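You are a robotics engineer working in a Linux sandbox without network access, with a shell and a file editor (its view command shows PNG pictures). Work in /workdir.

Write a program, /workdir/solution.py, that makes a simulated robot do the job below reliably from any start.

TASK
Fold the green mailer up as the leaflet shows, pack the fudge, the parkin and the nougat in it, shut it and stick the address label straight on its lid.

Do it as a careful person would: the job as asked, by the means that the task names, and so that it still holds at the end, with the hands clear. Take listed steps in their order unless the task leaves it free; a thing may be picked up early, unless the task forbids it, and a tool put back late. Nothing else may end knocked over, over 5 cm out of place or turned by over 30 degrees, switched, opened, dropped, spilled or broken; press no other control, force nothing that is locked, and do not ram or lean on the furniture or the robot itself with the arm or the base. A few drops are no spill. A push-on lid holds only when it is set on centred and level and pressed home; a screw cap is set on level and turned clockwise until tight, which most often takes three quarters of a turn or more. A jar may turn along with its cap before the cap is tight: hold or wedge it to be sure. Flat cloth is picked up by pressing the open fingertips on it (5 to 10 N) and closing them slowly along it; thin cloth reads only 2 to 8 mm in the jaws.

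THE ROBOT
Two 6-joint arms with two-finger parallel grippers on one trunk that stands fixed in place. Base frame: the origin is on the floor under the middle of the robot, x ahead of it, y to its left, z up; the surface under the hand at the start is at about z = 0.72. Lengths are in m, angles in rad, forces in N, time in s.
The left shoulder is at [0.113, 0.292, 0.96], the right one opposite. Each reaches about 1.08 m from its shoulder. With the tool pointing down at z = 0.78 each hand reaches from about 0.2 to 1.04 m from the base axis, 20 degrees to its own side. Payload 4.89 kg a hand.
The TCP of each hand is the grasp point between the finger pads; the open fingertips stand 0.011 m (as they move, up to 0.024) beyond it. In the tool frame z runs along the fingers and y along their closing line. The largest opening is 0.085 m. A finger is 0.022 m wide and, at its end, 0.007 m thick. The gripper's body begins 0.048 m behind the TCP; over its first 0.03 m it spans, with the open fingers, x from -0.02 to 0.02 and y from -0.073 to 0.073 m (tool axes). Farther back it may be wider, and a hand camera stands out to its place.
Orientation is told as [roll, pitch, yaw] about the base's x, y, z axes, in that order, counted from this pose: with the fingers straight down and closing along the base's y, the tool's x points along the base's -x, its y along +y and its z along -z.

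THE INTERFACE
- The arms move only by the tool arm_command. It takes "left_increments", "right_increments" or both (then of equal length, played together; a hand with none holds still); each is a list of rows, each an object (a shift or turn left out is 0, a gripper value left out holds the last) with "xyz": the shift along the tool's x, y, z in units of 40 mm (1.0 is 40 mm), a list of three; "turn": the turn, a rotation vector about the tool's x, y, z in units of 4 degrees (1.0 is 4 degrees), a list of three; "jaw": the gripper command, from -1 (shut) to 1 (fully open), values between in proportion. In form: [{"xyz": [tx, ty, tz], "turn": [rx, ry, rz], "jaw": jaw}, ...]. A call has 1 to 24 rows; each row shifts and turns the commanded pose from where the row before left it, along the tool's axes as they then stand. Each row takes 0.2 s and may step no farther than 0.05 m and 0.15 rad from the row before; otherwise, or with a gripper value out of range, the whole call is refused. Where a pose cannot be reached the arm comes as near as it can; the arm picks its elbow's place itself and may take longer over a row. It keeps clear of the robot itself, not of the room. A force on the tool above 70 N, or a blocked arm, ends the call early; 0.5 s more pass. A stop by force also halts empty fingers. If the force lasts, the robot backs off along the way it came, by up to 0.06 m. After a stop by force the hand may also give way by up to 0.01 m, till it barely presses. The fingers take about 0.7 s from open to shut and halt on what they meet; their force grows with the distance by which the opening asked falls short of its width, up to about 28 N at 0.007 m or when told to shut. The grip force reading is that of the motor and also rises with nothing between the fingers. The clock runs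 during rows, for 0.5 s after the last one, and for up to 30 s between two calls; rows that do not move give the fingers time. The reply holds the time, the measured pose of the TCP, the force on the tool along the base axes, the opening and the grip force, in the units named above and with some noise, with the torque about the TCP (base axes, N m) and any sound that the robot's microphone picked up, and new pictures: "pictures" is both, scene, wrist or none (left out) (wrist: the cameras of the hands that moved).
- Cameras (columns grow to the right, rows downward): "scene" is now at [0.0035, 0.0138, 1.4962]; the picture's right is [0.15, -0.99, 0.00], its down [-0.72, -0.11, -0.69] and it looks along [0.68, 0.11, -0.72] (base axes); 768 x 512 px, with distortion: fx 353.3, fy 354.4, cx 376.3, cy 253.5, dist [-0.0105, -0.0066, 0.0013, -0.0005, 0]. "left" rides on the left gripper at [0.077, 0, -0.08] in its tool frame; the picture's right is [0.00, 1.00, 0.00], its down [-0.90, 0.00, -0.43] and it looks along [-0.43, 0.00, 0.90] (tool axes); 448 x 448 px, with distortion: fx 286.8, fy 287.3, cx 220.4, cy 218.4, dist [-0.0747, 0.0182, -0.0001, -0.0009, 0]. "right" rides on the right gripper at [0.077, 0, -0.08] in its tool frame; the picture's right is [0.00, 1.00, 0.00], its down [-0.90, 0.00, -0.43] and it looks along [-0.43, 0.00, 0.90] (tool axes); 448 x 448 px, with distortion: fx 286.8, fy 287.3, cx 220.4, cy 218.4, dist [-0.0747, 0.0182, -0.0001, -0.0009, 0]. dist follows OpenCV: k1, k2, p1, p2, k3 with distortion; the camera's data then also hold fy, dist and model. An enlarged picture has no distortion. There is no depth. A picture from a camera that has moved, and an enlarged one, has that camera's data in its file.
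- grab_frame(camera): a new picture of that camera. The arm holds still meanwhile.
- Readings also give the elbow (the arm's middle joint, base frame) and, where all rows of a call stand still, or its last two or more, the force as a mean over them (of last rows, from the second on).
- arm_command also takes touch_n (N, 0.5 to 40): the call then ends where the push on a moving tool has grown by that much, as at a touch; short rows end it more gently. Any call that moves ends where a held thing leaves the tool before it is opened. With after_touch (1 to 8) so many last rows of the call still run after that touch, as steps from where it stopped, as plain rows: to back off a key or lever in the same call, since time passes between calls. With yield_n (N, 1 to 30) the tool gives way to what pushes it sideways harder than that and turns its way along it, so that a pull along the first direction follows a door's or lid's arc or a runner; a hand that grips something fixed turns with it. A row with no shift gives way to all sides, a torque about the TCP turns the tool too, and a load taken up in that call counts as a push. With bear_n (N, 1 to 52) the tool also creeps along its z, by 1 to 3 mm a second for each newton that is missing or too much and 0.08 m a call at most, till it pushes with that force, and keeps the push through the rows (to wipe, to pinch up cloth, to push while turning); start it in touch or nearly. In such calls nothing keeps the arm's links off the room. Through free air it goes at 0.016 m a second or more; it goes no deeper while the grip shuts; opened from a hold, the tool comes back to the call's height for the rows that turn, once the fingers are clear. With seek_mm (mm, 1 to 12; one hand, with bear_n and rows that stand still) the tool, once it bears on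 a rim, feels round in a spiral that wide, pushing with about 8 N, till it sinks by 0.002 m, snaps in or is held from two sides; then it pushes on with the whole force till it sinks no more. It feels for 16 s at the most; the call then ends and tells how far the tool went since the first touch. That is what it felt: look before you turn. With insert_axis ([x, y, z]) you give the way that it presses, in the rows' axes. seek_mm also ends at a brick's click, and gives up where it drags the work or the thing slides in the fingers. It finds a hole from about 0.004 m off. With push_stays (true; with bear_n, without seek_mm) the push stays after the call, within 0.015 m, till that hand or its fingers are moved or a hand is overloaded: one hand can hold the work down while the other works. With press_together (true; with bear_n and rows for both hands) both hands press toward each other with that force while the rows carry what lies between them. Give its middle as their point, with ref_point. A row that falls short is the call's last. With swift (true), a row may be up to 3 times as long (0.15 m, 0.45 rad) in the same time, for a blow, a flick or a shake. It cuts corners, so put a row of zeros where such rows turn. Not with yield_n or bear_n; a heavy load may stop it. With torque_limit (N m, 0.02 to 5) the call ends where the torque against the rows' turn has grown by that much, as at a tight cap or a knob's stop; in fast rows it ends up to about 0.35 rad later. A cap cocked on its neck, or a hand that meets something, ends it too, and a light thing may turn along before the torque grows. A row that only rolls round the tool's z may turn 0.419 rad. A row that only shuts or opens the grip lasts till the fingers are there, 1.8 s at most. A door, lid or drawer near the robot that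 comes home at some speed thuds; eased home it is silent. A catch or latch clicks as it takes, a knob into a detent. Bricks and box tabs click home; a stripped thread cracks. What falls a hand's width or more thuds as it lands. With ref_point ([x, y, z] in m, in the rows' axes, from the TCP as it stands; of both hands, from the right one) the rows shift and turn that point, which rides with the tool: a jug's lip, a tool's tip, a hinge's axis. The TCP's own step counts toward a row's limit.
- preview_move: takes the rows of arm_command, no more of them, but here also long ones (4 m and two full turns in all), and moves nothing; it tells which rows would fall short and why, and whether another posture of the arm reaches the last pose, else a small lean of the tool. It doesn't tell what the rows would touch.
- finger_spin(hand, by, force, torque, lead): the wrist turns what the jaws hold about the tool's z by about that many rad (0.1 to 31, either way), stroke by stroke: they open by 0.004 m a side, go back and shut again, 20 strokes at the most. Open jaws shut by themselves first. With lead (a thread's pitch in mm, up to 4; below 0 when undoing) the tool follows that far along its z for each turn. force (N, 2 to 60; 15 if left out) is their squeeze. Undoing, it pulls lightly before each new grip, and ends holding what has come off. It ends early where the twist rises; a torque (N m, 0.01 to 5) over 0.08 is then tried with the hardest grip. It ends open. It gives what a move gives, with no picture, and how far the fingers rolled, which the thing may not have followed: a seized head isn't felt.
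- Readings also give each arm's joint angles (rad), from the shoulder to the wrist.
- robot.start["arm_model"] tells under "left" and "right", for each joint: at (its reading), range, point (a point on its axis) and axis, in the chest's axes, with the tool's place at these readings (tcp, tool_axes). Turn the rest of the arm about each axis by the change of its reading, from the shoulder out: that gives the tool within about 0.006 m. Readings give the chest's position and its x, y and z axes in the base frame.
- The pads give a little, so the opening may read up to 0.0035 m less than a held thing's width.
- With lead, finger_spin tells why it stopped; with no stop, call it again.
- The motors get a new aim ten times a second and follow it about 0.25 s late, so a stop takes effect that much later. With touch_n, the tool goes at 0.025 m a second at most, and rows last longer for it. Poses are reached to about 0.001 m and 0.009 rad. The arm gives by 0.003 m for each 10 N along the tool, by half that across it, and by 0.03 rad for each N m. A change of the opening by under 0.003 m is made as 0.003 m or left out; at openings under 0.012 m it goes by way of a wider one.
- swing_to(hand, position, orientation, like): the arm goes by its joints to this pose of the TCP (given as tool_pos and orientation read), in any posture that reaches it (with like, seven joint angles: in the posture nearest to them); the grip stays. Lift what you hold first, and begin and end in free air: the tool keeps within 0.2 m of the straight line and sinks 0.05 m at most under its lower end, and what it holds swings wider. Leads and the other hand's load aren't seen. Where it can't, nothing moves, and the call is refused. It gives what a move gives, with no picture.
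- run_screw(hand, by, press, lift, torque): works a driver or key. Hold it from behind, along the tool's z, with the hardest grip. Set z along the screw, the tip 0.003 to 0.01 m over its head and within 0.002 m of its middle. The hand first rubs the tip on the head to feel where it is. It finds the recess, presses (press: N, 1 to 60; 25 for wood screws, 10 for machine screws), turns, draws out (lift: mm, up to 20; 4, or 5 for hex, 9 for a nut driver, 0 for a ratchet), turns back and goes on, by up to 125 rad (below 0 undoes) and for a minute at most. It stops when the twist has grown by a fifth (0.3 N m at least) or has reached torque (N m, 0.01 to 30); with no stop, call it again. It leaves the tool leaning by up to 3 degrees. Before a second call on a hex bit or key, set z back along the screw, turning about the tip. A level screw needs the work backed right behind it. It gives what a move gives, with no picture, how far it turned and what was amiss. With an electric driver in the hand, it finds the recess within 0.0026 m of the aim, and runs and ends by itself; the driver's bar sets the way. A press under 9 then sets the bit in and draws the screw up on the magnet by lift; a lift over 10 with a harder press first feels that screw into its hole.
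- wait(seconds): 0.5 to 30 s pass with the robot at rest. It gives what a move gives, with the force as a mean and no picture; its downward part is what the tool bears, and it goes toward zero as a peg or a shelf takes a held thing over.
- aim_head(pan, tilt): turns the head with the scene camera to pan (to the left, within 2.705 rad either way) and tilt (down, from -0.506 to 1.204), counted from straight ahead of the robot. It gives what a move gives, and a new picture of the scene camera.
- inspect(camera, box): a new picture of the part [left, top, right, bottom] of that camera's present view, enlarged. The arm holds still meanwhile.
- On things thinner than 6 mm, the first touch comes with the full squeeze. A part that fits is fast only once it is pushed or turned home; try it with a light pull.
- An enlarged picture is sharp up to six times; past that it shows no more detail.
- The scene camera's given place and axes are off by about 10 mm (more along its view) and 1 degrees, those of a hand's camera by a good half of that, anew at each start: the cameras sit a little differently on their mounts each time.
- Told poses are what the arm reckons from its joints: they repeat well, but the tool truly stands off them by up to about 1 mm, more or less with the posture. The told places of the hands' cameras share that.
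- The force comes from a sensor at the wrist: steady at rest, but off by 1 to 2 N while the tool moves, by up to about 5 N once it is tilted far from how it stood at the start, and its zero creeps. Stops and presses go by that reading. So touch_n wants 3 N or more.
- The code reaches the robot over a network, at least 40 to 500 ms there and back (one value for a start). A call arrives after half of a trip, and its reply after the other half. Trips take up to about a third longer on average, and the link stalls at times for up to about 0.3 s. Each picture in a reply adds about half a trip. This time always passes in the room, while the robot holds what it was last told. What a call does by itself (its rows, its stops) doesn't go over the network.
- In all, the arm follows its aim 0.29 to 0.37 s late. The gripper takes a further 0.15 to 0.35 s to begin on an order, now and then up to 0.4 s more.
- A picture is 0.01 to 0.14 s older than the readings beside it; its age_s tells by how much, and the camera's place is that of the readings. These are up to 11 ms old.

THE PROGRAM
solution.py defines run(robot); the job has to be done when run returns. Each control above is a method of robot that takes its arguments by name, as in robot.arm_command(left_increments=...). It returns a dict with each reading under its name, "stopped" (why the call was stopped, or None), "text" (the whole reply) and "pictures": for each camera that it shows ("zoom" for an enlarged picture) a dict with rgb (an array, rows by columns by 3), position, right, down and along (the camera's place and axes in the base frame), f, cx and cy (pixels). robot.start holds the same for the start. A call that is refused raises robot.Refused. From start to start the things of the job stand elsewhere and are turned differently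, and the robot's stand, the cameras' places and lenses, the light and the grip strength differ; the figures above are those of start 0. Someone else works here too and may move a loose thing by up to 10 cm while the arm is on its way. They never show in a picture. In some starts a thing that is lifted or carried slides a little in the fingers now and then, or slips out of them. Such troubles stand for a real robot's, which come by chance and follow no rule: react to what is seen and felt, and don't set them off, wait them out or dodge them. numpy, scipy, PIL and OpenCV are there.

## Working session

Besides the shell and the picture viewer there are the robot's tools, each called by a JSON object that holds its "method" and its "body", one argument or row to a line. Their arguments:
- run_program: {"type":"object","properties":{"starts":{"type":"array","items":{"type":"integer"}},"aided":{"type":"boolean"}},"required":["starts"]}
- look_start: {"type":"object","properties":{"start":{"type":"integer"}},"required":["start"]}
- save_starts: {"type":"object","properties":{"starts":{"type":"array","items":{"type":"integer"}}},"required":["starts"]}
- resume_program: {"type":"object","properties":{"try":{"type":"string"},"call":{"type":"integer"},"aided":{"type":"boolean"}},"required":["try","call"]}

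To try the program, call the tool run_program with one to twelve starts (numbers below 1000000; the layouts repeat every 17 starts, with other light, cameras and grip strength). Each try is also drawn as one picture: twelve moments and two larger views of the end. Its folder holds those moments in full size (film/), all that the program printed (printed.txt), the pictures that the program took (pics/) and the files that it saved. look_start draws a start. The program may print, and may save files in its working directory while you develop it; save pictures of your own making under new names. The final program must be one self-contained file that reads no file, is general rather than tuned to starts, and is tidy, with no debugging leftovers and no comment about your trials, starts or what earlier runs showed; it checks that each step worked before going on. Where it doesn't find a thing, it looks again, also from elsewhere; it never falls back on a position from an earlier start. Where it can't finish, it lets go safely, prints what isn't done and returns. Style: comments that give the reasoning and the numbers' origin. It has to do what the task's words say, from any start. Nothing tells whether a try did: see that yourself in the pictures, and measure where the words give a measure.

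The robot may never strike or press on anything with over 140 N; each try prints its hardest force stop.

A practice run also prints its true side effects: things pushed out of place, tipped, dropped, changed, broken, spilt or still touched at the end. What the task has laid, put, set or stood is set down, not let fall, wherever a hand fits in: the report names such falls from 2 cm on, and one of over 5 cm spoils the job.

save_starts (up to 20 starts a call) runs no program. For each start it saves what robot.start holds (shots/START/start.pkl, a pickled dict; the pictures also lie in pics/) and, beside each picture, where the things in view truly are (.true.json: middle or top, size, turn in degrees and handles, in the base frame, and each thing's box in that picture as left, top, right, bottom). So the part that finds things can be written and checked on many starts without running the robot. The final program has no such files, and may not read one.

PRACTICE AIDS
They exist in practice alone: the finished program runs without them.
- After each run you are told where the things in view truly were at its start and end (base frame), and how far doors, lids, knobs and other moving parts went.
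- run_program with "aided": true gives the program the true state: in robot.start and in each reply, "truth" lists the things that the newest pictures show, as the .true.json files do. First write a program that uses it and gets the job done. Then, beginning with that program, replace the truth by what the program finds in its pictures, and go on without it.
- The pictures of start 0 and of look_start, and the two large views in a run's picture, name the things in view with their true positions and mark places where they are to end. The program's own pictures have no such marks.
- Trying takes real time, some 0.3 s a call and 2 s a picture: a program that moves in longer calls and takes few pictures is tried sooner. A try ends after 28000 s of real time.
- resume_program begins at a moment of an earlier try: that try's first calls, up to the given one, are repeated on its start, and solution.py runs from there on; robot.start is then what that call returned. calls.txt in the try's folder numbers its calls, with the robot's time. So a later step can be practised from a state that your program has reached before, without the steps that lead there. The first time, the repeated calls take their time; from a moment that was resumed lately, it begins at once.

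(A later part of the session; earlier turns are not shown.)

```bash
cd /workdir; cat src/model.py src/vision.py
```

```text
# ---------------------------------------------------------------------------
# The mailer.  Its frame lies on the table under the middle of the base, with x
# to its right and y toward the lid.  The sizes are those of the flat blank.
# ---------------------------------------------------------------------------

TABLE = 720.
CARD = 2.6                  # thickness; the creases hinge half way through it
HALF_LENGTH, HALF_DEPTH = 103.2, 64.
WALL = 73.
LID, TUCK = 124.7, 66.3
MIDDLE = vec(0, 60, 0)      # of the smallest circle round the blank
SQUARE = -90.               # the mailer's yaw with its front toward the robot


def _panels():
    """name: (the panel it hangs on, its outline).  An outline begins at one end of
    the crease and ends at the other, and runs counter-clockwise."""
    def whole(half):
        return half + [(-x, y) for x, y in half[::-1]]

    panels = {
        'base': (None, whole([(103.2, -64), (103.2, 64)])),
        'front': ('base', whole([(-100, -64), (-100, -136.6), (-11, -136.6), (-8, -129)])),
        'back': ('base', whole([(100, 64), (100, 137)])),
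        'lid': ('back', whole([(92, 137), (92, 261.7)])),
        'tuck': ('lid', whole([(87, 261.7), (87, 308), (81, 322), (67, 328)]))}
    on_the_right = {
        'outer': ('base', [(103.2, -64), (176.3, -64), (176.3, 64), (103.2, 64)]),
        'top': ('outer', [(176.3, -64), (183, -64), (183, 64), (176.3, 64)]),
        'inner': ('top', [(183, -58), (255.2, -58), (255.2, 58), (183, 58)]),
        'front ear': ('front', [(100, -135), (135, -133), (160, -119), (160, -66.5), (100, -66.5)]),
        'back ear': ('back', [(100, 66.5), (160, 66.5), (160, 119), (135, 133), (100, 135)]),
        'wing': ('lid', [(92, 139), (135, 160), (156, 191), (156, 232), (92, 255)])}
    for name, (parent, outline) in on_the_right.items():
        for side in HANDS:
            points = [(SIDE[side] * x, y) for x, y in outline][::SIDE[side]]
            panels[f'{side} {name}'] = (f'{side} {parent}' if parent in on_the_right else parent, points)
    return {name: (parent, np.c_[outline, np.zeros(len(outline))]) for name, (parent, outline) in panels.items()}


PANELS = _panels()


def panel_frames(folds):
    """name: the rotation and shift that take a panel from the flat blank (z from the
    card's middle) to its place in the mailer, with the creases folded by these angles."""
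    frames = {}
    for name, (parent, outline) in PANELS.items():
        rotation, shift = frames.get(parent, (np.eye(3), CARD / 2 * UP))
        if folds.get(name):
            fold = turn(folds[name] * unit(outline[0] - outline[-1]))
            rotation, shift = rotation @ fold, shift + rotation @ (outline[0] - fold @ outline[0])
        frames[name] = rotation, shift
    return frames


def placed(name, folds, points):
    rotation, shift = panel_frames(folds)[name]
    return points @ rotation.T + shift


def mailer_points(folds):
    """The corners of all panels."""
    return np.vstack([PANELS[name][1] @ rotation.T + shift for name, (rotation, shift) in panel_frames(folds).items()])


# ---------------------------------------------------------------------------
# Pictures
# ---------------------------------------------------------------------------

class View:
    """One picture without distortion, its camera's place, and its colours.

    Colours are told as log(R/G) and log(B/G) less those of the table's wood in the
    same picture, which cancels the light and the camera's cast.  On that scale white
    lies at (-0.25, 0.45), the card at (-0.8, 0.2), the parkin at (0.9, 0.1), the nougat
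    at (0.1, 0.55) and the fudge at (-0.1, -0.9)."""

    def __init__(self, picture, camera, error, wood=None):
        self.camera, self.error = camera, error
        self.told = 1000 * np.array(picture['position']), np.array([picture[k] for k in ('right', 'down', 'along')])
        self.focus, self.centre = picture['f'], vec(picture['cx'], picture['cy'])
        rgb = picture['rgb']
        if 'dist' in picture:
            lens, plain = (np.array([[self.focus, 0, picture['cx']], [0, fy, picture['cy']], [0, 0, 1]])
                           for fy in (picture['fy'], self.focus))
            rgb = cv2.undistort(rgb, lens, np.array(picture['dist']), None, plain)
        self.size = vec(*rgb.shape[1::-1])
        red, green, blue = cv2.split(np.log(cv2.GaussianBlur(rgb.astype(np.float32), (0, 0), 0.6) + 8))
        colours = np.dstack([red - green, blue - green, green])
        table = self.sample(colours, self.project(TABLE_GRID))
        table = table[(table[:, 0] - table[:, 1] > 0.4) & (table[:, 0] > 0.1) & (table[:, 2] > 4)]
        self.wood = np.median(table, axis=0) if len(table) > 60 or wood is None else wood
        self.red, self.blue, self.light = cv2.split(colours - self.wood)
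        # 0 on the wood, 1 on the card
        self.green = np.clip(np.minimum(-self.red / 0.7, (0.55 - self.blue) / 0.22), 0, 1)
        other = (self.green < 0.6) & ((self.blue > 0.3) | (self.light < -1.3))
        other = cv2.morphologyEx(other.astype(np.uint8), cv2.MORPH_OPEN, np.ones((7, 7), np.uint8))
        self.screened = cv2.dilate(other, np.ones((9, 9), np.uint8)).astype(np.float32)   # by an arm, say

    def place(self, error=None):
        """The camera's position and axes, put right by its error on the mount: a
        shift and a turn in its own axes."""
        error = self.error if error is None else error
        position, axes = self.told
        return position + error[:3] @ axes, turn(error[3:]) @ axes

    def project(self, points, error=None):
        position, axes = self.place(error)
        seen = (points - position) @ axes.T
        return self.centre + self.focus * seen[..., :2] / np.maximum(seen[..., 2:], 1)

    def on_level(self, pixels, z):
        position, axes = self.place()
        rays = np.c_[(pixels - self.centre) / self.focus, np.ones(len(pixels))] @ axes
        return position + rays * (z - position[2]) / np.minimum(rays[:, 2:], -1e-3)

    def inside(self, pixels, margin=0):
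        return ((pixels >= margin) & (pixels <= self.size - 1 - margin)).all(-1)

    @staticmethod
    def sample(image, pixels):
        flat = np.clip(pixels, -9, 9999).reshape(1, -1, 2).astype(np.float32)
        parts = [cv2.remap(image, flat[:, i:i + 30000], None, cv2.INTER_LINEAR) for i in range(0, flat.shape[1], 30000)]
        return np.concatenate(parts, 1).reshape(pixels.shape[:-1] + image.shape[2:])


# The part of the table that the hands reach.
TABLE_GRID = np.array([(x, y, TABLE) for x in range(350, 1000, 10) for y in range(-600, 600, 10)])


def _blank_map():
    """The number of the panel (from 1) at each mm of the flat blank."""
    image = np.zeros((700, 700), np.uint8)
    for number, (_, outline) in enumerate(PANELS.values(), 1):
        cv2.fillPoly(image, [np.int32(16 * (outline[:, :2] + 350))], number, shift=4)
    return image


BLANK_MAP = _blank_map()


def panel_at(points):
    column, row = np.moveaxis(np.clip(np.round(points[..., :2]) + 350, 0, 699).astype(int), -1, 0)
    return BLANK_MAP[row, column] - 1.


def _rim():
    """Points every 6 mm round each panel: the panel's number, the point, the way
    outward, and whether the card is cut there (or only creased)."""
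    found = []
    for number, (_, outline) in enumerate(PANELS.values()):
        for a, b in zip(outline, np.roll(outline, -1, 0)):
            count = int(np.linalg.norm(b - a) / 6)
            found += [(number, a + (i + 0.5) / count * (b - a), np.cross(unit(b - a), UP)) for i in range(count)]
    number, point, outward = map(np.array, zip(*found))
    return number, point, outward, panel_at(point + 1.4 * outward) < 0


RIM_PANEL, RIM, RIM_OUT, RIM_CUT = _rim()


def folded(folds, panel, points):
    """Where these points of the blank, on the panels so numbered, lie in the mailer."""
    rotations, shifts = map(np.array, zip(*panel_frames(folds).values()))
    return np.einsum('nij,nj->ni', rotations[panel], points) + shifts[panel]


def clearance(hand, pose, box, folds):
    """Room between an arm and what stands up of the mailer; negative if the pose can't be reached."""
    if not reaches(hand, pose):
        return -1e3
    rim, balls = folded(folds, RIM_PANEL, RIM), arm_balls(hand, pose)
    rim = box.to_world(rim[rim[:, 2] > 10])
    return (np.linalg.norm(rim[:, None] - balls[:, :3], axis=2) - balls[:, 3]).min(initial=1e3)


class Outline:
    """The points of the mailer's rim at which a picture should turn from green to
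    something else: its silhouette, and the cut edges, which show the brown core."""

    def __init__(self, view, box, folds):
        self.view = view
        rotations, shifts = map(np.array, zip(*panel_frames(folds).values()))
        eye = box.to_local(view.place()[0])

        def turned(vectors):
            return np.einsum('nij,nj->ni', rotations[RIM_PANEL], vectors)

        def hits(points):
            """How far toward each point its ray meets each panel; inf if it does not."""
            start = np.einsum('kij,ki->kj', rotations, eye - shifts)[:, None]
            ray = (points - eye) @ rotations
            part = -start[..., 2] / np.where(ray[..., 2], ray[..., 2], 1e-9)
            met = panel_at(start + part[..., None] * ray) == np.arange(len(PANELS))[:, None]
            return np.where(met & (part > 0), part, np.inf)

        normal, outward = rotations[RIM_PANEL, :, 2], turned(RIM_OUT)
        sight = eye - turned(RIM) - shifts[RIM_PANEL]
        distance = np.linalg.norm(sight, axis=1)
        sight /= distance[:, None]
        facing = (normal * sight).sum(1)
        flat = RIM + np.outer(np.sign(facing), CARD / 2 * UP)
        points = turned(flat) + shifts[RIM_PANEL]
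        across = np.cross(np.cross(normal, outward), sight) * np.sign(facing)[:, None]
        across /= np.linalg.norm(across, axis=1, keepdims=True)
        hidden = hits(points - 2 * across).min(0) < 1 - (2 + 4 / np.maximum(abs(facing), 0.3)) / distance
        cut = RIM_CUT * CARD * (outward * sight).sum(1) * view.focus / distance > 1.5
        bare = np.isinf(hits(points + 2.5 * across).min(0)) & np.isinf(hits(points + 6 * across).min(0))
        pixels = view.project(box.to_world(points))
        keep = (~hidden & (cut | bare) & (abs(facing) > 0.08) & view.inside(pixels, 6)
                & (view.sample(view.screened, pixels) == 0))
        self.panel, self.flat, self.pixels = RIM_PANEL[keep], flat[keep], pixels[keep]
        normals = view.project(box.to_world(points + across))[keep] - self.pixels
        self.normals = normals / np.linalg.norm(normals, axis=1, keepdims=True)
        self.scale = view.focus / distance[keep]    # pixels to the mm

    def search(self, reach):
        """Look up to reach mm across the outline for the steepest drop of green;
        keeps how many pixels off it lies and how clear it is (0 to 1)."""
        reach = max(2., reach * np.median(self.scale))
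        offsets = np.arange(-reach - 1.5, reach + 1.6, 0.5)
        across = self.pixels[:, None] + offsets[:, None] * self.normals[:, None]
        along = self.normals[:, None, ::-1] * (1, -1)
        profile = np.mean([self.view.sample(self.view.green, across + k * along) for k in (-3, -1, 1, 3)], axis=0)
        drop = profile[:, :-4] - profile[:, 4:]
        best = np.argmax((drop * (1 - 0.5 * (offsets[2:-2] / (reach + 1)) ** 2))[:, 1:-1], axis=1) + 1
        before, peak, after = (drop[np.arange(len(best)), best + k] for k in (-1, 0, 1))
        self.off = offsets[best + 2] + np.clip(0.25 * (after - before) / np.maximum(2 * peak - before - after, 1e-3), -0.5, 0.5)
        self.clear = np.clip((peak - 0.08) / 0.2, 0, 1)
        return self

    def misfit(self, box, folds, error):
        """How many pixels the edges that were found lie off those of this state."""
        points = box.to_world(folded(folds, self.panel, self.flat))
        return ((self.view.project(points, error) - self.pixels) * self.normals).sum(1) - self.off

    def matched(self, reach=2.):
        """For each point, how well (0 to 1) an edge is seen within reach of it."""
        if not len(self.panel):
            return np.zeros(0)
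        self.search(reach)
        return self.clear * (abs(self.off) < np.maximum(1.9, reach * self.scale))

    def agreement(self, reach=2.):
        """The part of the outline that the picture bears out."""
        return self.matched(reach).sum() / max(len(self.panel), 30)


def fit_mailer(views, box, folds, free=(), reaches=(12, 8, 5, 3, 2, 2), apart=None):
    """Move the mailer's model, with the folds named in free, until its outline lies on
    the edges in the views; they are sought within each of the reaches (mm) in turn.
    With apart, where each view alone puts the mailer, the cameras' errors are fitted too."""
    cameras = sorted({view.camera for view in views}) if apart else []
    errors = {view.camera: view.error for view in views}
    first = np.concatenate([box.origin[:2], [box.yaw], [folds.get(name, 0) for name in free], np.zeros(6 * len(cameras))])
    # What is not seen stays near where it was thought to be; the cameras' figures are the robot's.
    spread = np.concatenate([(20, 20, 5), np.full(len(free), 3.)] + [(10, 10, 10, 1, 1, 1)] * len(cameras))

    def state(values):
        found = dict(zip(cameras, values[3 + len(free):].reshape(-1, 6)))
        return (Frame(vec(*values[:2], TABLE), values[2]), {**folds, **dict(zip(free, values[3:]))}, {**errors, **found})

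    def misfit(values):
        box, folds, errors = state(values)
        return np.concatenate([outline.misfit(box, folds, errors[outline.view.camera]) for outline in outlines])

    values = first
    for reach in reaches:
        box, folds, _ = state(values)
        outlines = [Outline(view, own, folds) for view, own in zip(views, apart or [box] * len(views))]
        outlines = [outline.search(reach) for outline in outlines if len(outline.panel)]
        if not outlines:
            break
        clear = np.concatenate([outline.clear for outline in outlines])
        tolerance = np.concatenate([np.maximum(0.6, (30 if apart else reach / 3) * outline.scale) for outline in outlines])
        now = misfit(values)
        slopes = np.array([misfit(values + 0.05 * row) - now for row in np.eye(len(values))]).T / 0.05
        step = np.zeros(len(values))
        for _ in range(4):      # Gauss-Newton with Cauchy weights
            weighted = slopes.T * clear / (1 + ((now + slopes @ step) / tolerance) ** 2)
            step = -np.linalg.solve(weighted @ slopes + np.diag(spread ** -2.), weighted @ now + (values - first) / spread ** 2)
        values, apart = values + step, None
        for view in views:
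            view.error = state(values)[2][view.camera]
    return state(values)[:2]


def silhouette(view, box, folds):
    """The pixels that the mailer covers, at a quarter of the picture's size."""
    canvas = np.zeros(view.green[::4, ::4].shape, np.uint8)
    for name, (rotation, shift) in panel_frames(folds).items():
        pixels = view.project(box.to_world(PANELS[name][1] @ rotation.T + shift))
        cv2.fillPoly(canvas, [np.int32(4 * np.clip(pixels, -4e3, 4e3))], 1, shift=4)
    return canvas > 0


def largest(mask):
    count, labels, stats, _ = cv2.connectedComponentsWithStats(mask.astype(np.uint8))
    return labels == (1 + np.argmax(stats[1:, cv2.CC_STAT_AREA]) if count > 1 else -1)


def pixels_of(mask):
    return np.argwhere(mask)[:, ::-1].astype(float)


def best_fold(view, box, folds, name):
    """The angle of this crease at which most edges are seen and fewest are missed."""
    def score(angle):
        return (Outline(view, box, {**folds, name: angle}).matched(3) - 0.5).sum() + 4 * (angle == folds[name])
    return max([folds[name], *range(0, 115, 3)], key=score)


def coverage(view):
    """A function that tells how much green, less how much table, a state of the mailer covers."""
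    gain = np.where(view.green > 0.5, 1, view.screened - 1)[::4, ::4]
    return lambda box, folds: gain[silhouette(view, box, folds)].sum()


def cover_mailer(view, folds, guesses):
    """Of the places near these guesses, that where the mailer covers the green best."""
    covered = coverage(view)

    def frame(values):
        return Frame(vec(*values[:2], TABLE), values[2])

    def cost(values):
        return -covered(frame(values), folds)
    simplex = np.vstack([np.zeros(3), np.diag((25, 25, 6))])
    fits = [optimize.minimize(cost, first, method='Nelder-Mead', options={'initial_simplex': first + simplex, 'xatol': 0.7, 'fatol': 99})
            for first in sorted((vec(*box.origin[:2], box.yaw) for box in guesses), key=cost)[:3]]
    return frame(min(fits, key=lambda fit: fit.fun).x)


def search_mailer(view, folds, yaws=range(-180, 180, 10)):
    """Where the mailer roughly stands: on the largest patch of green (the leaflet's
    drawings are smaller), turned so that it covers it best.  None if there is no green."""
    patch = largest(ndimage.binary_closing(view.green > 0.5, iterations=2))[::4, ::4]
    if patch.sum() < 20:
        return None

    def middle(mask):
        return view.on_level(4 * pixels_of(mask), TABLE).mean(0) if mask.any() else spot

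    def centred(yaw):
        box = Frame(spot, yaw)
        for _ in range(3):
            box = Frame(box.origin + 0.85 * (spot - middle(silhouette(view, box, folds))), yaw)
        return box
    spot = middle(patch)
    return cover_mailer(view, folds, map(centred, yaws))
```

```bash
cd /workdir; cat src/bench.py src/dev.py
```

```text
# ---------------------------------------------------------------------------
# What all steps share: looking at the mailer, holding it, trying again
# ---------------------------------------------------------------------------

CLEAR = TABLE + 140         # fingertips pass over the walls, the sweets and the feeder
PARK = {hand: tip_pose(vec(400, -520 * SIDE[hand], TABLE + 300), 0) for hand in HANDS}    # out of the camera's way
ATTEMPTS = 4


def within_reach(hand, pose):
    """The pose, drawn toward the middle of the hand's range as far as it takes."""
    way = (vec(450, -300 * SIDE[hand], 0) - pose.tcp) * (1, 1, 0)
    return next(option for option in (pose.shifted(t * way) for t in np.linspace(0, 1, 21)) if reaches(hand, option))


class Bench:
    def __init__(self, robot):
        self.arms = Arms(robot)
        self.eyes = Eyes(self.arms)
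        self.box = None     # the mailer's frame
        self.folds = {}     # the angle of each crease that has been worked
        self.locked = set()     # the sides whose tabs have clicked home

    def park(self, *hands):
        away = {hand: PARK[hand] for hand in hands or HANDS if np.linalg.norm(self.arms.aim[hand].tcp - PARK[hand].tcp) > 10}
        if away:
            self.arms.travel(away, CLEAR)

    def withdraw(self):
        for hand in HANDS:
            self.arms.let_up(hand)
        self.park()

    def look_down(self, hand, point, spin=0., height=300.):
        """A picture of the hand's camera from over this point."""
        tip = vec(*point[:2], TABLE + height)
        self.arms.travel({hand: within_reach(hand, tip_pose(tip, wrist_middle(hand, tip) + spin, OPEN))}, tip[2])
        return self.eyes.grab(hand)

    def overviews(self):
        """Pictures of the table: from the head, then from each hand in turn."""
        self.park()
        yield self.eyes.grab('scene')
        for hand in HANDS:
            view = self.look_down(hand, vec(650, -300 * SIDE[hand]), height=340)
            self.park()
            yield view

    def picture(self, box, *states):
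        return self.eyes.zoom(box.to_world(np.vstack([mailer_points(folds) for folds in states])))

    def find_blank(self):
        for view in self.overviews():
            box = search_mailer(view, {})
            if box:
                box, _ = fit_mailer([view], box, {})
                if Outline(view, box, {}).agreement(12) > 0.7:    # loosely: the camera's error is not known yet
                    return box
        raise Failed('the mailer is not to be seen')

    def calibrate(self):
        """The cameras sit up to 10 mm and 1 degree off on their mounts, and the folding
        needs 2 mm.  The flat blank is their target: a hand that sees it with its wrist
        turned both ways tells its true place, and with that the head's error."""
        for _ in range(ATTEMPTS):
            box = self.find_blank()
            views = [self.picture(box, {})]
            places = [fit_mailer(views, box, {})[0]]
            for hand in HANDS:
                for spin in (-80, 80):
                    view = self.look_down(hand, box.at(*MIDDLE), spin)
                    views.append(view)
                    places.append(fit_mailer([view], cover_mailer(view, {}, [box]), {})[0])
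                self.park(hand)
            self.box, _ = fit_mailer(views, places[0], {}, apart=places)
            # If the blank was moved meanwhile, the pictures do not agree with each other.
            again, _ = fit_mailer([self.picture(box, {})], places[0], {})
            if gap_between(again, places[0]) < 1.5 and min(Outline(view, self.box, {}).agreement() for view in views) > 0.6:
                self.eyes.errors.update({view.camera: view.error for view in views})
                return
        raise Failed('the pictures of the blank do not agree')

    def see(self, **expected):
        """Park the hands and find the mailer again: where it was, or else anywhere.
        The creases named have been worked, and should rest at these angles."""
        self.park()
        hoped = {**self.folds, **expected}
        free = {*expected, *({'front', 'back', 'lid'} & set(hoped))} - ({'front', 'back'} if self.locked else set())
        yaws = self.box.yaw + np.arange(-60, 61, 10)    # once shut, it looks the same from behind
        guesses = (search_mailer(view, folds, yaws) for view in self.overviews() for folds in (hoped, self.folds))
        for guess in filter(None, chain([self.box], guesses)):
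            view = self.picture(guess, hoped, self.folds)
            box, folds = fit_mailer([view], guess, hoped, free)
            for name in expected:
                folds[name] = best_fold(view, box, folds, name)
            box, folds = fit_mailer([view], box, folds, free)
            if Outline(view, box, folds).agreement() > 0.65:
                self.box, self.folds = box, folds
                return view
        raise Failed('the mailer is not to be seen')

    def check(self):
        """A glance past the arms: is the mailer still in its place?"""
        view = self.picture(self.box, self.folds)
        box, _ = fit_mailer([view], self.box, self.folds, reaches=(6, 4, 3, 2))
        if gap_between(box, self.box) > 6 or Outline(view, box, self.folds).agreement() < 0.5:
            raise Missed('the mailer has been moved')
        self.box = box

    def achieve(self, step, done, trouble, **expected):
        """Do a step, and look whether it is done; if not, do it again."""
        for _ in range(ATTEMPTS):
            try:
                step()
                self.see(**expected)
            except Missed:
                self.withdraw()
                self.see(**{name: self.folds.get(name, 0) for name in expected})
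            if done():
                return
        raise Failed(trouble)

    def come_down(self, hand, pose):
        """Come down to a pose from above, softly, in case something is in the way."""
        if self.arms.go(hand, pose, touch_n=7.):
            raise Missed('the hand met something')

    def onto_mailer(self, hand, pose):
        """Go over the pose, see that the mailer has not been moved, and come down."""
        self.arms.travel({hand: raised(hand, pose, max(CLEAR - 40, pose.tip[2] + 30))}, CLEAR)
        self.check()
        self.come_down(hand, pose)

    def pin(self, hand, pose, force):
        self.onto_mailer(hand, pose.shifted(10 * UP))
        if not self.arms.press(hand, force):
            raise Missed('the mailer was not under the hand')
        self.check()

    def slide(self, hand, spot, by, force):
        """Press on a thing at this spot and draw it along the table.  The fingers lean
        the way that it goes, as far as they must to reach and to clear the mailer."""
        poses = (tip_pose(spot, wrist_yaw(hand, spot, heading(by), period), 0, lean, heading(by), -UP)
                 for lean in range(0, 51, 10) for period in (180, 360))
        pose = next((pose for pose in poses if min(clearance(hand, pose.shifted(z * UP), self.box, self.folds) for z in (0, 60)) > 0), None)
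        if pose is None:
            raise Failed('a thing lies out of reach')
        self.arms.travel({hand: pose.shifted(40 * UP)}, CLEAR)
        if self.arms.feel(hand, -44 * UP):
            pressed = self.arms.aim[hand].shifted(-force / 2 * UP)
            self.arms.go(hand, pressed, pressed.shifted(by), step=8)
        self.arms.let_up(hand)

# ======================= dev only =======================
import pickle,os,sys,traceback
np.set_printoptions(suppress=True,linewidth=200)
def log(*a):
    with open('log.txt','a') as f: print(*a,file=f)
def short(n): return n.replace('green mailer ','').replace('green ','')
def truth(g): return {short(t['name']):t for t in g.reading.get('truth',[])}
def tframe(t): return Frame(vec(t['centre'][0]*1000,t['centre'][1]*1000,720),t['yaw'])
def where():
    f=sys._getframe(2); names=[]
    while f:
        n=f.f_code.co_name
        if not n.startswith(('_','<')) and n not in('call','move','go','run','achieve','wrapped'): names.append(n)
        f=f.f_back
        if n=='run': break
    return '<'.join(names[:3])
_call=Arms.call
JOB=[None]
def _c(s,name,**k):
    s.n=getattr(s,'n',0)+1
    r=_call(s,name,**k)
    s.known={**getattr(s,'known',{}),**truth(s)}
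    for l in r['text'].split('\n'):
        if name not in('inspect','grab_frame') and l and not l.startswith(('t:','left_','right_','chest','head','truth','left joints','right joints')) and 'changed by as much' not in l: log(f'   [{s.n}]>',l[:250])
    if name in('inspect','grab_frame'):
        cam=k['camera']; pic=r['pictures']['zoom' if name=='inspect' else cam]
        os.makedirs('snaps',exist_ok=True); j=JOB[0]
        pickle.dump({'pic':pic,'camera':cam,'truth':dict(s.known),'errors':dict(j.eyes.errors),'wood':j.eyes.woods.get(cam),'box':j.box and (j.box.origin,j.box.yaw),'folds':dict(j.folds),'t':s.reading['t']},open(f'snaps/{s.n:03d}_{where().replace("<","-")}_{cam}.pkl','wb'))
    return r
Arms.call=_c
def state(g,b):
    T=truth(g); o=' '.join(f"{''.join(w[0] for w in n.split())}={t['now']:.0f}" for n,t in sorted(T.items()) if 'now' in t and abs(t['now'])>1.5)
    if 'mailer' in T and b: o+=f" box={np.round(b.to_local(vec(*T['mailer']['centre'])*1000))},{T['mailer']['yaw']-b.yaw:.1f},{T['mailer']['tilt']}"
    return o
_play=Arms._play
def _p(g,part,options):
    r=_play(g,part,options); b=JOB[0].box or Frame(vec(0,0,720),0); B=turn(b.yaw*UP)
    o=f'[{g.n} {g.reading["t"]:.0f}s] {where()}{" STOP" if r else ""}'
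    for h in part:
        m=g.measured(h); o+=f' |{h[0]} {np.round(b.to_local(m.tip),1)} e={np.round((m.tcp-g.aim[h].tcp)@B,1)} F={np.round(g.force(h)@B,1)} o={g.opening(h):.1f}'
    log(' '.join((o+' '+state(g,JOB[0].box)).split())); return r
Arms._play=_p
def traced(owner,name,show):
    f=getattr(owner,name) if owner else globals()[name]
    def wrapped(*a,**k):
        try: r=f(*a,**k)
        except (Missed,Failed) as e: log(f'!! {name}: {type(e).__name__} {e}'); raise
        log(f'** [{JOB[0].arms.n}] {name}:',show(r,*a)); return r
    if owner: setattr(owner,name,wrapped)
    else: globals()[name]=wrapped
def fr(f): return f and f'{f.origin.round(1)} {f.yaw:.1f}'
def vs(f,n):
    t=JOB[0].arms.known.get(n)
    return fr(f), f and t and f'true-found {(vec(*t["centre"])*1000-f.origin).round(1)} {wrap(t["yaw"]-f.yaw,180):.1f} tilt {t["tilt"]}'
def seen(j): return vs(j.box,'mailer'),{''.join(w[0] for w in n.split()):round(float(a)) for n,a in j.folds.items()},state(j.arms,None)
traced(Bench,'see',lambda v,j:(round(Outline(v,j.box,j.folds).agreement(),2),seen(j)))
traced(Bench,'check',lambda v,j:vs(j.box,'mailer'))
traced(Bench,'calibrate',lambda v,j:(vs(j.box,'mailer'),{c:e.round(2) for c,e in j.eyes.errors.items()}))
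traced(None,'find_sweet',lambda f,v,n,*z:(n,v.camera,vs(f,n)))
traced(None,'find_label',lambda f,v,*z:(v.camera,vs(f,'address label')))
traced(None,'plan_front',lambda p,b:p[:4])
traced(Job,'see_lid',lambda v,j:seen(j))
traced(Job,'workplace',lambda f,j:fr(f))
for _n in('pry','pick','carry','peel_label','drag','slid','draw_out','slide'): traced(Job,_n,lambda r,*a:r if isinstance(r,(int,float)) else '')
_init=Missed.__init__
def _i(s,*a): log('!! Missed:',*a); _init(s,*a)
Missed.__init__=_i
KEEP=('box','folds','locked','packed','goal')
def flat(x):
    if isinstance(x,(Frame,Pose,View)): return ('@obj',type(x).__name__,flat(x.__dict__))
    if isinstance(x,dict): return {k:flat(v) for k,v in x.items()}
    return x
def unflat(x):
    if isinstance(x,tuple) and len(x)==3 and isinstance(x[0],str) and x[0]=='@obj':
        o=object.__new__(globals()[x[1]]); o.__dict__.update(unflat(x[2])); return o
    if isinstance(x,dict): return {k:unflat(v) for k,v in x.items()}
    return x
def save(job,k):
    g=job.arms; g.call('wait',seconds=0.5)
    eyes={a:v for a,v in job.eyes.__dict__.items() if a!='arms'}; sc=eyes['scene']=unflat(flat(eyes['scene']))
    for a in('red','blue','light','green','screened'): sc.__dict__.pop(a,0)
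    state=flat({'job':{a:getattr(job,a) for a in KEEP if hasattr(job,a)},'eyes':eyes,'aim':g.aim,'stage':k,'n':g.n,'known':g.known})
    pickle.dump({'t':g.reading['t'],'pos':g.reading['left_tool_pos'],'state':state},open(f'stage_{k:02d}_call{g.n}.pkl','wb'))
def run(robot):
    if robot.start['t']>1: Eyes.__init__=lambda s,a:setattr(s,'arms',a)
    job=JOB[0]=Job(robot); g=job.arms; g.n=0; g.known=truth(g); first=0; base=0
    if robot.start['t']>1:
        import glob
        for p in sorted(glob.glob('/workdir/runs/*/stage_*.pkl'),reverse=True):
            d=pickle.load(open(p,'rb'))
            if abs(d['t']-robot.start['t'])<1e-3 and np.allclose(d['pos'],robot.start['left_tool_pos'],atol=3e-4): break
        else: raise SystemExit('no saved stage')
        d=unflat(d['state']); job.__dict__.update(d['job']); job.eyes.__dict__.update(d['eyes']); g.aim=d['aim']; first=d['stage']; g.n=d['n']; g.known=d['known']
        log('resumed',p)
    try:
        for k,(name,step) in list(enumerate(job.steps()))[first:LAST]:
            if k>first: save(job,k)
            log(f'===== {k} {name} (call {g.n}, {g.reading["t"]:.0f}s)'); step()
        save(job,k+1); log('===== DONE',g.n,g.reading['t'])
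    except Exception as e:
        log('===== FAILED',traceback.format_exc()[-700:]); print('FAILED',repr(e))
```

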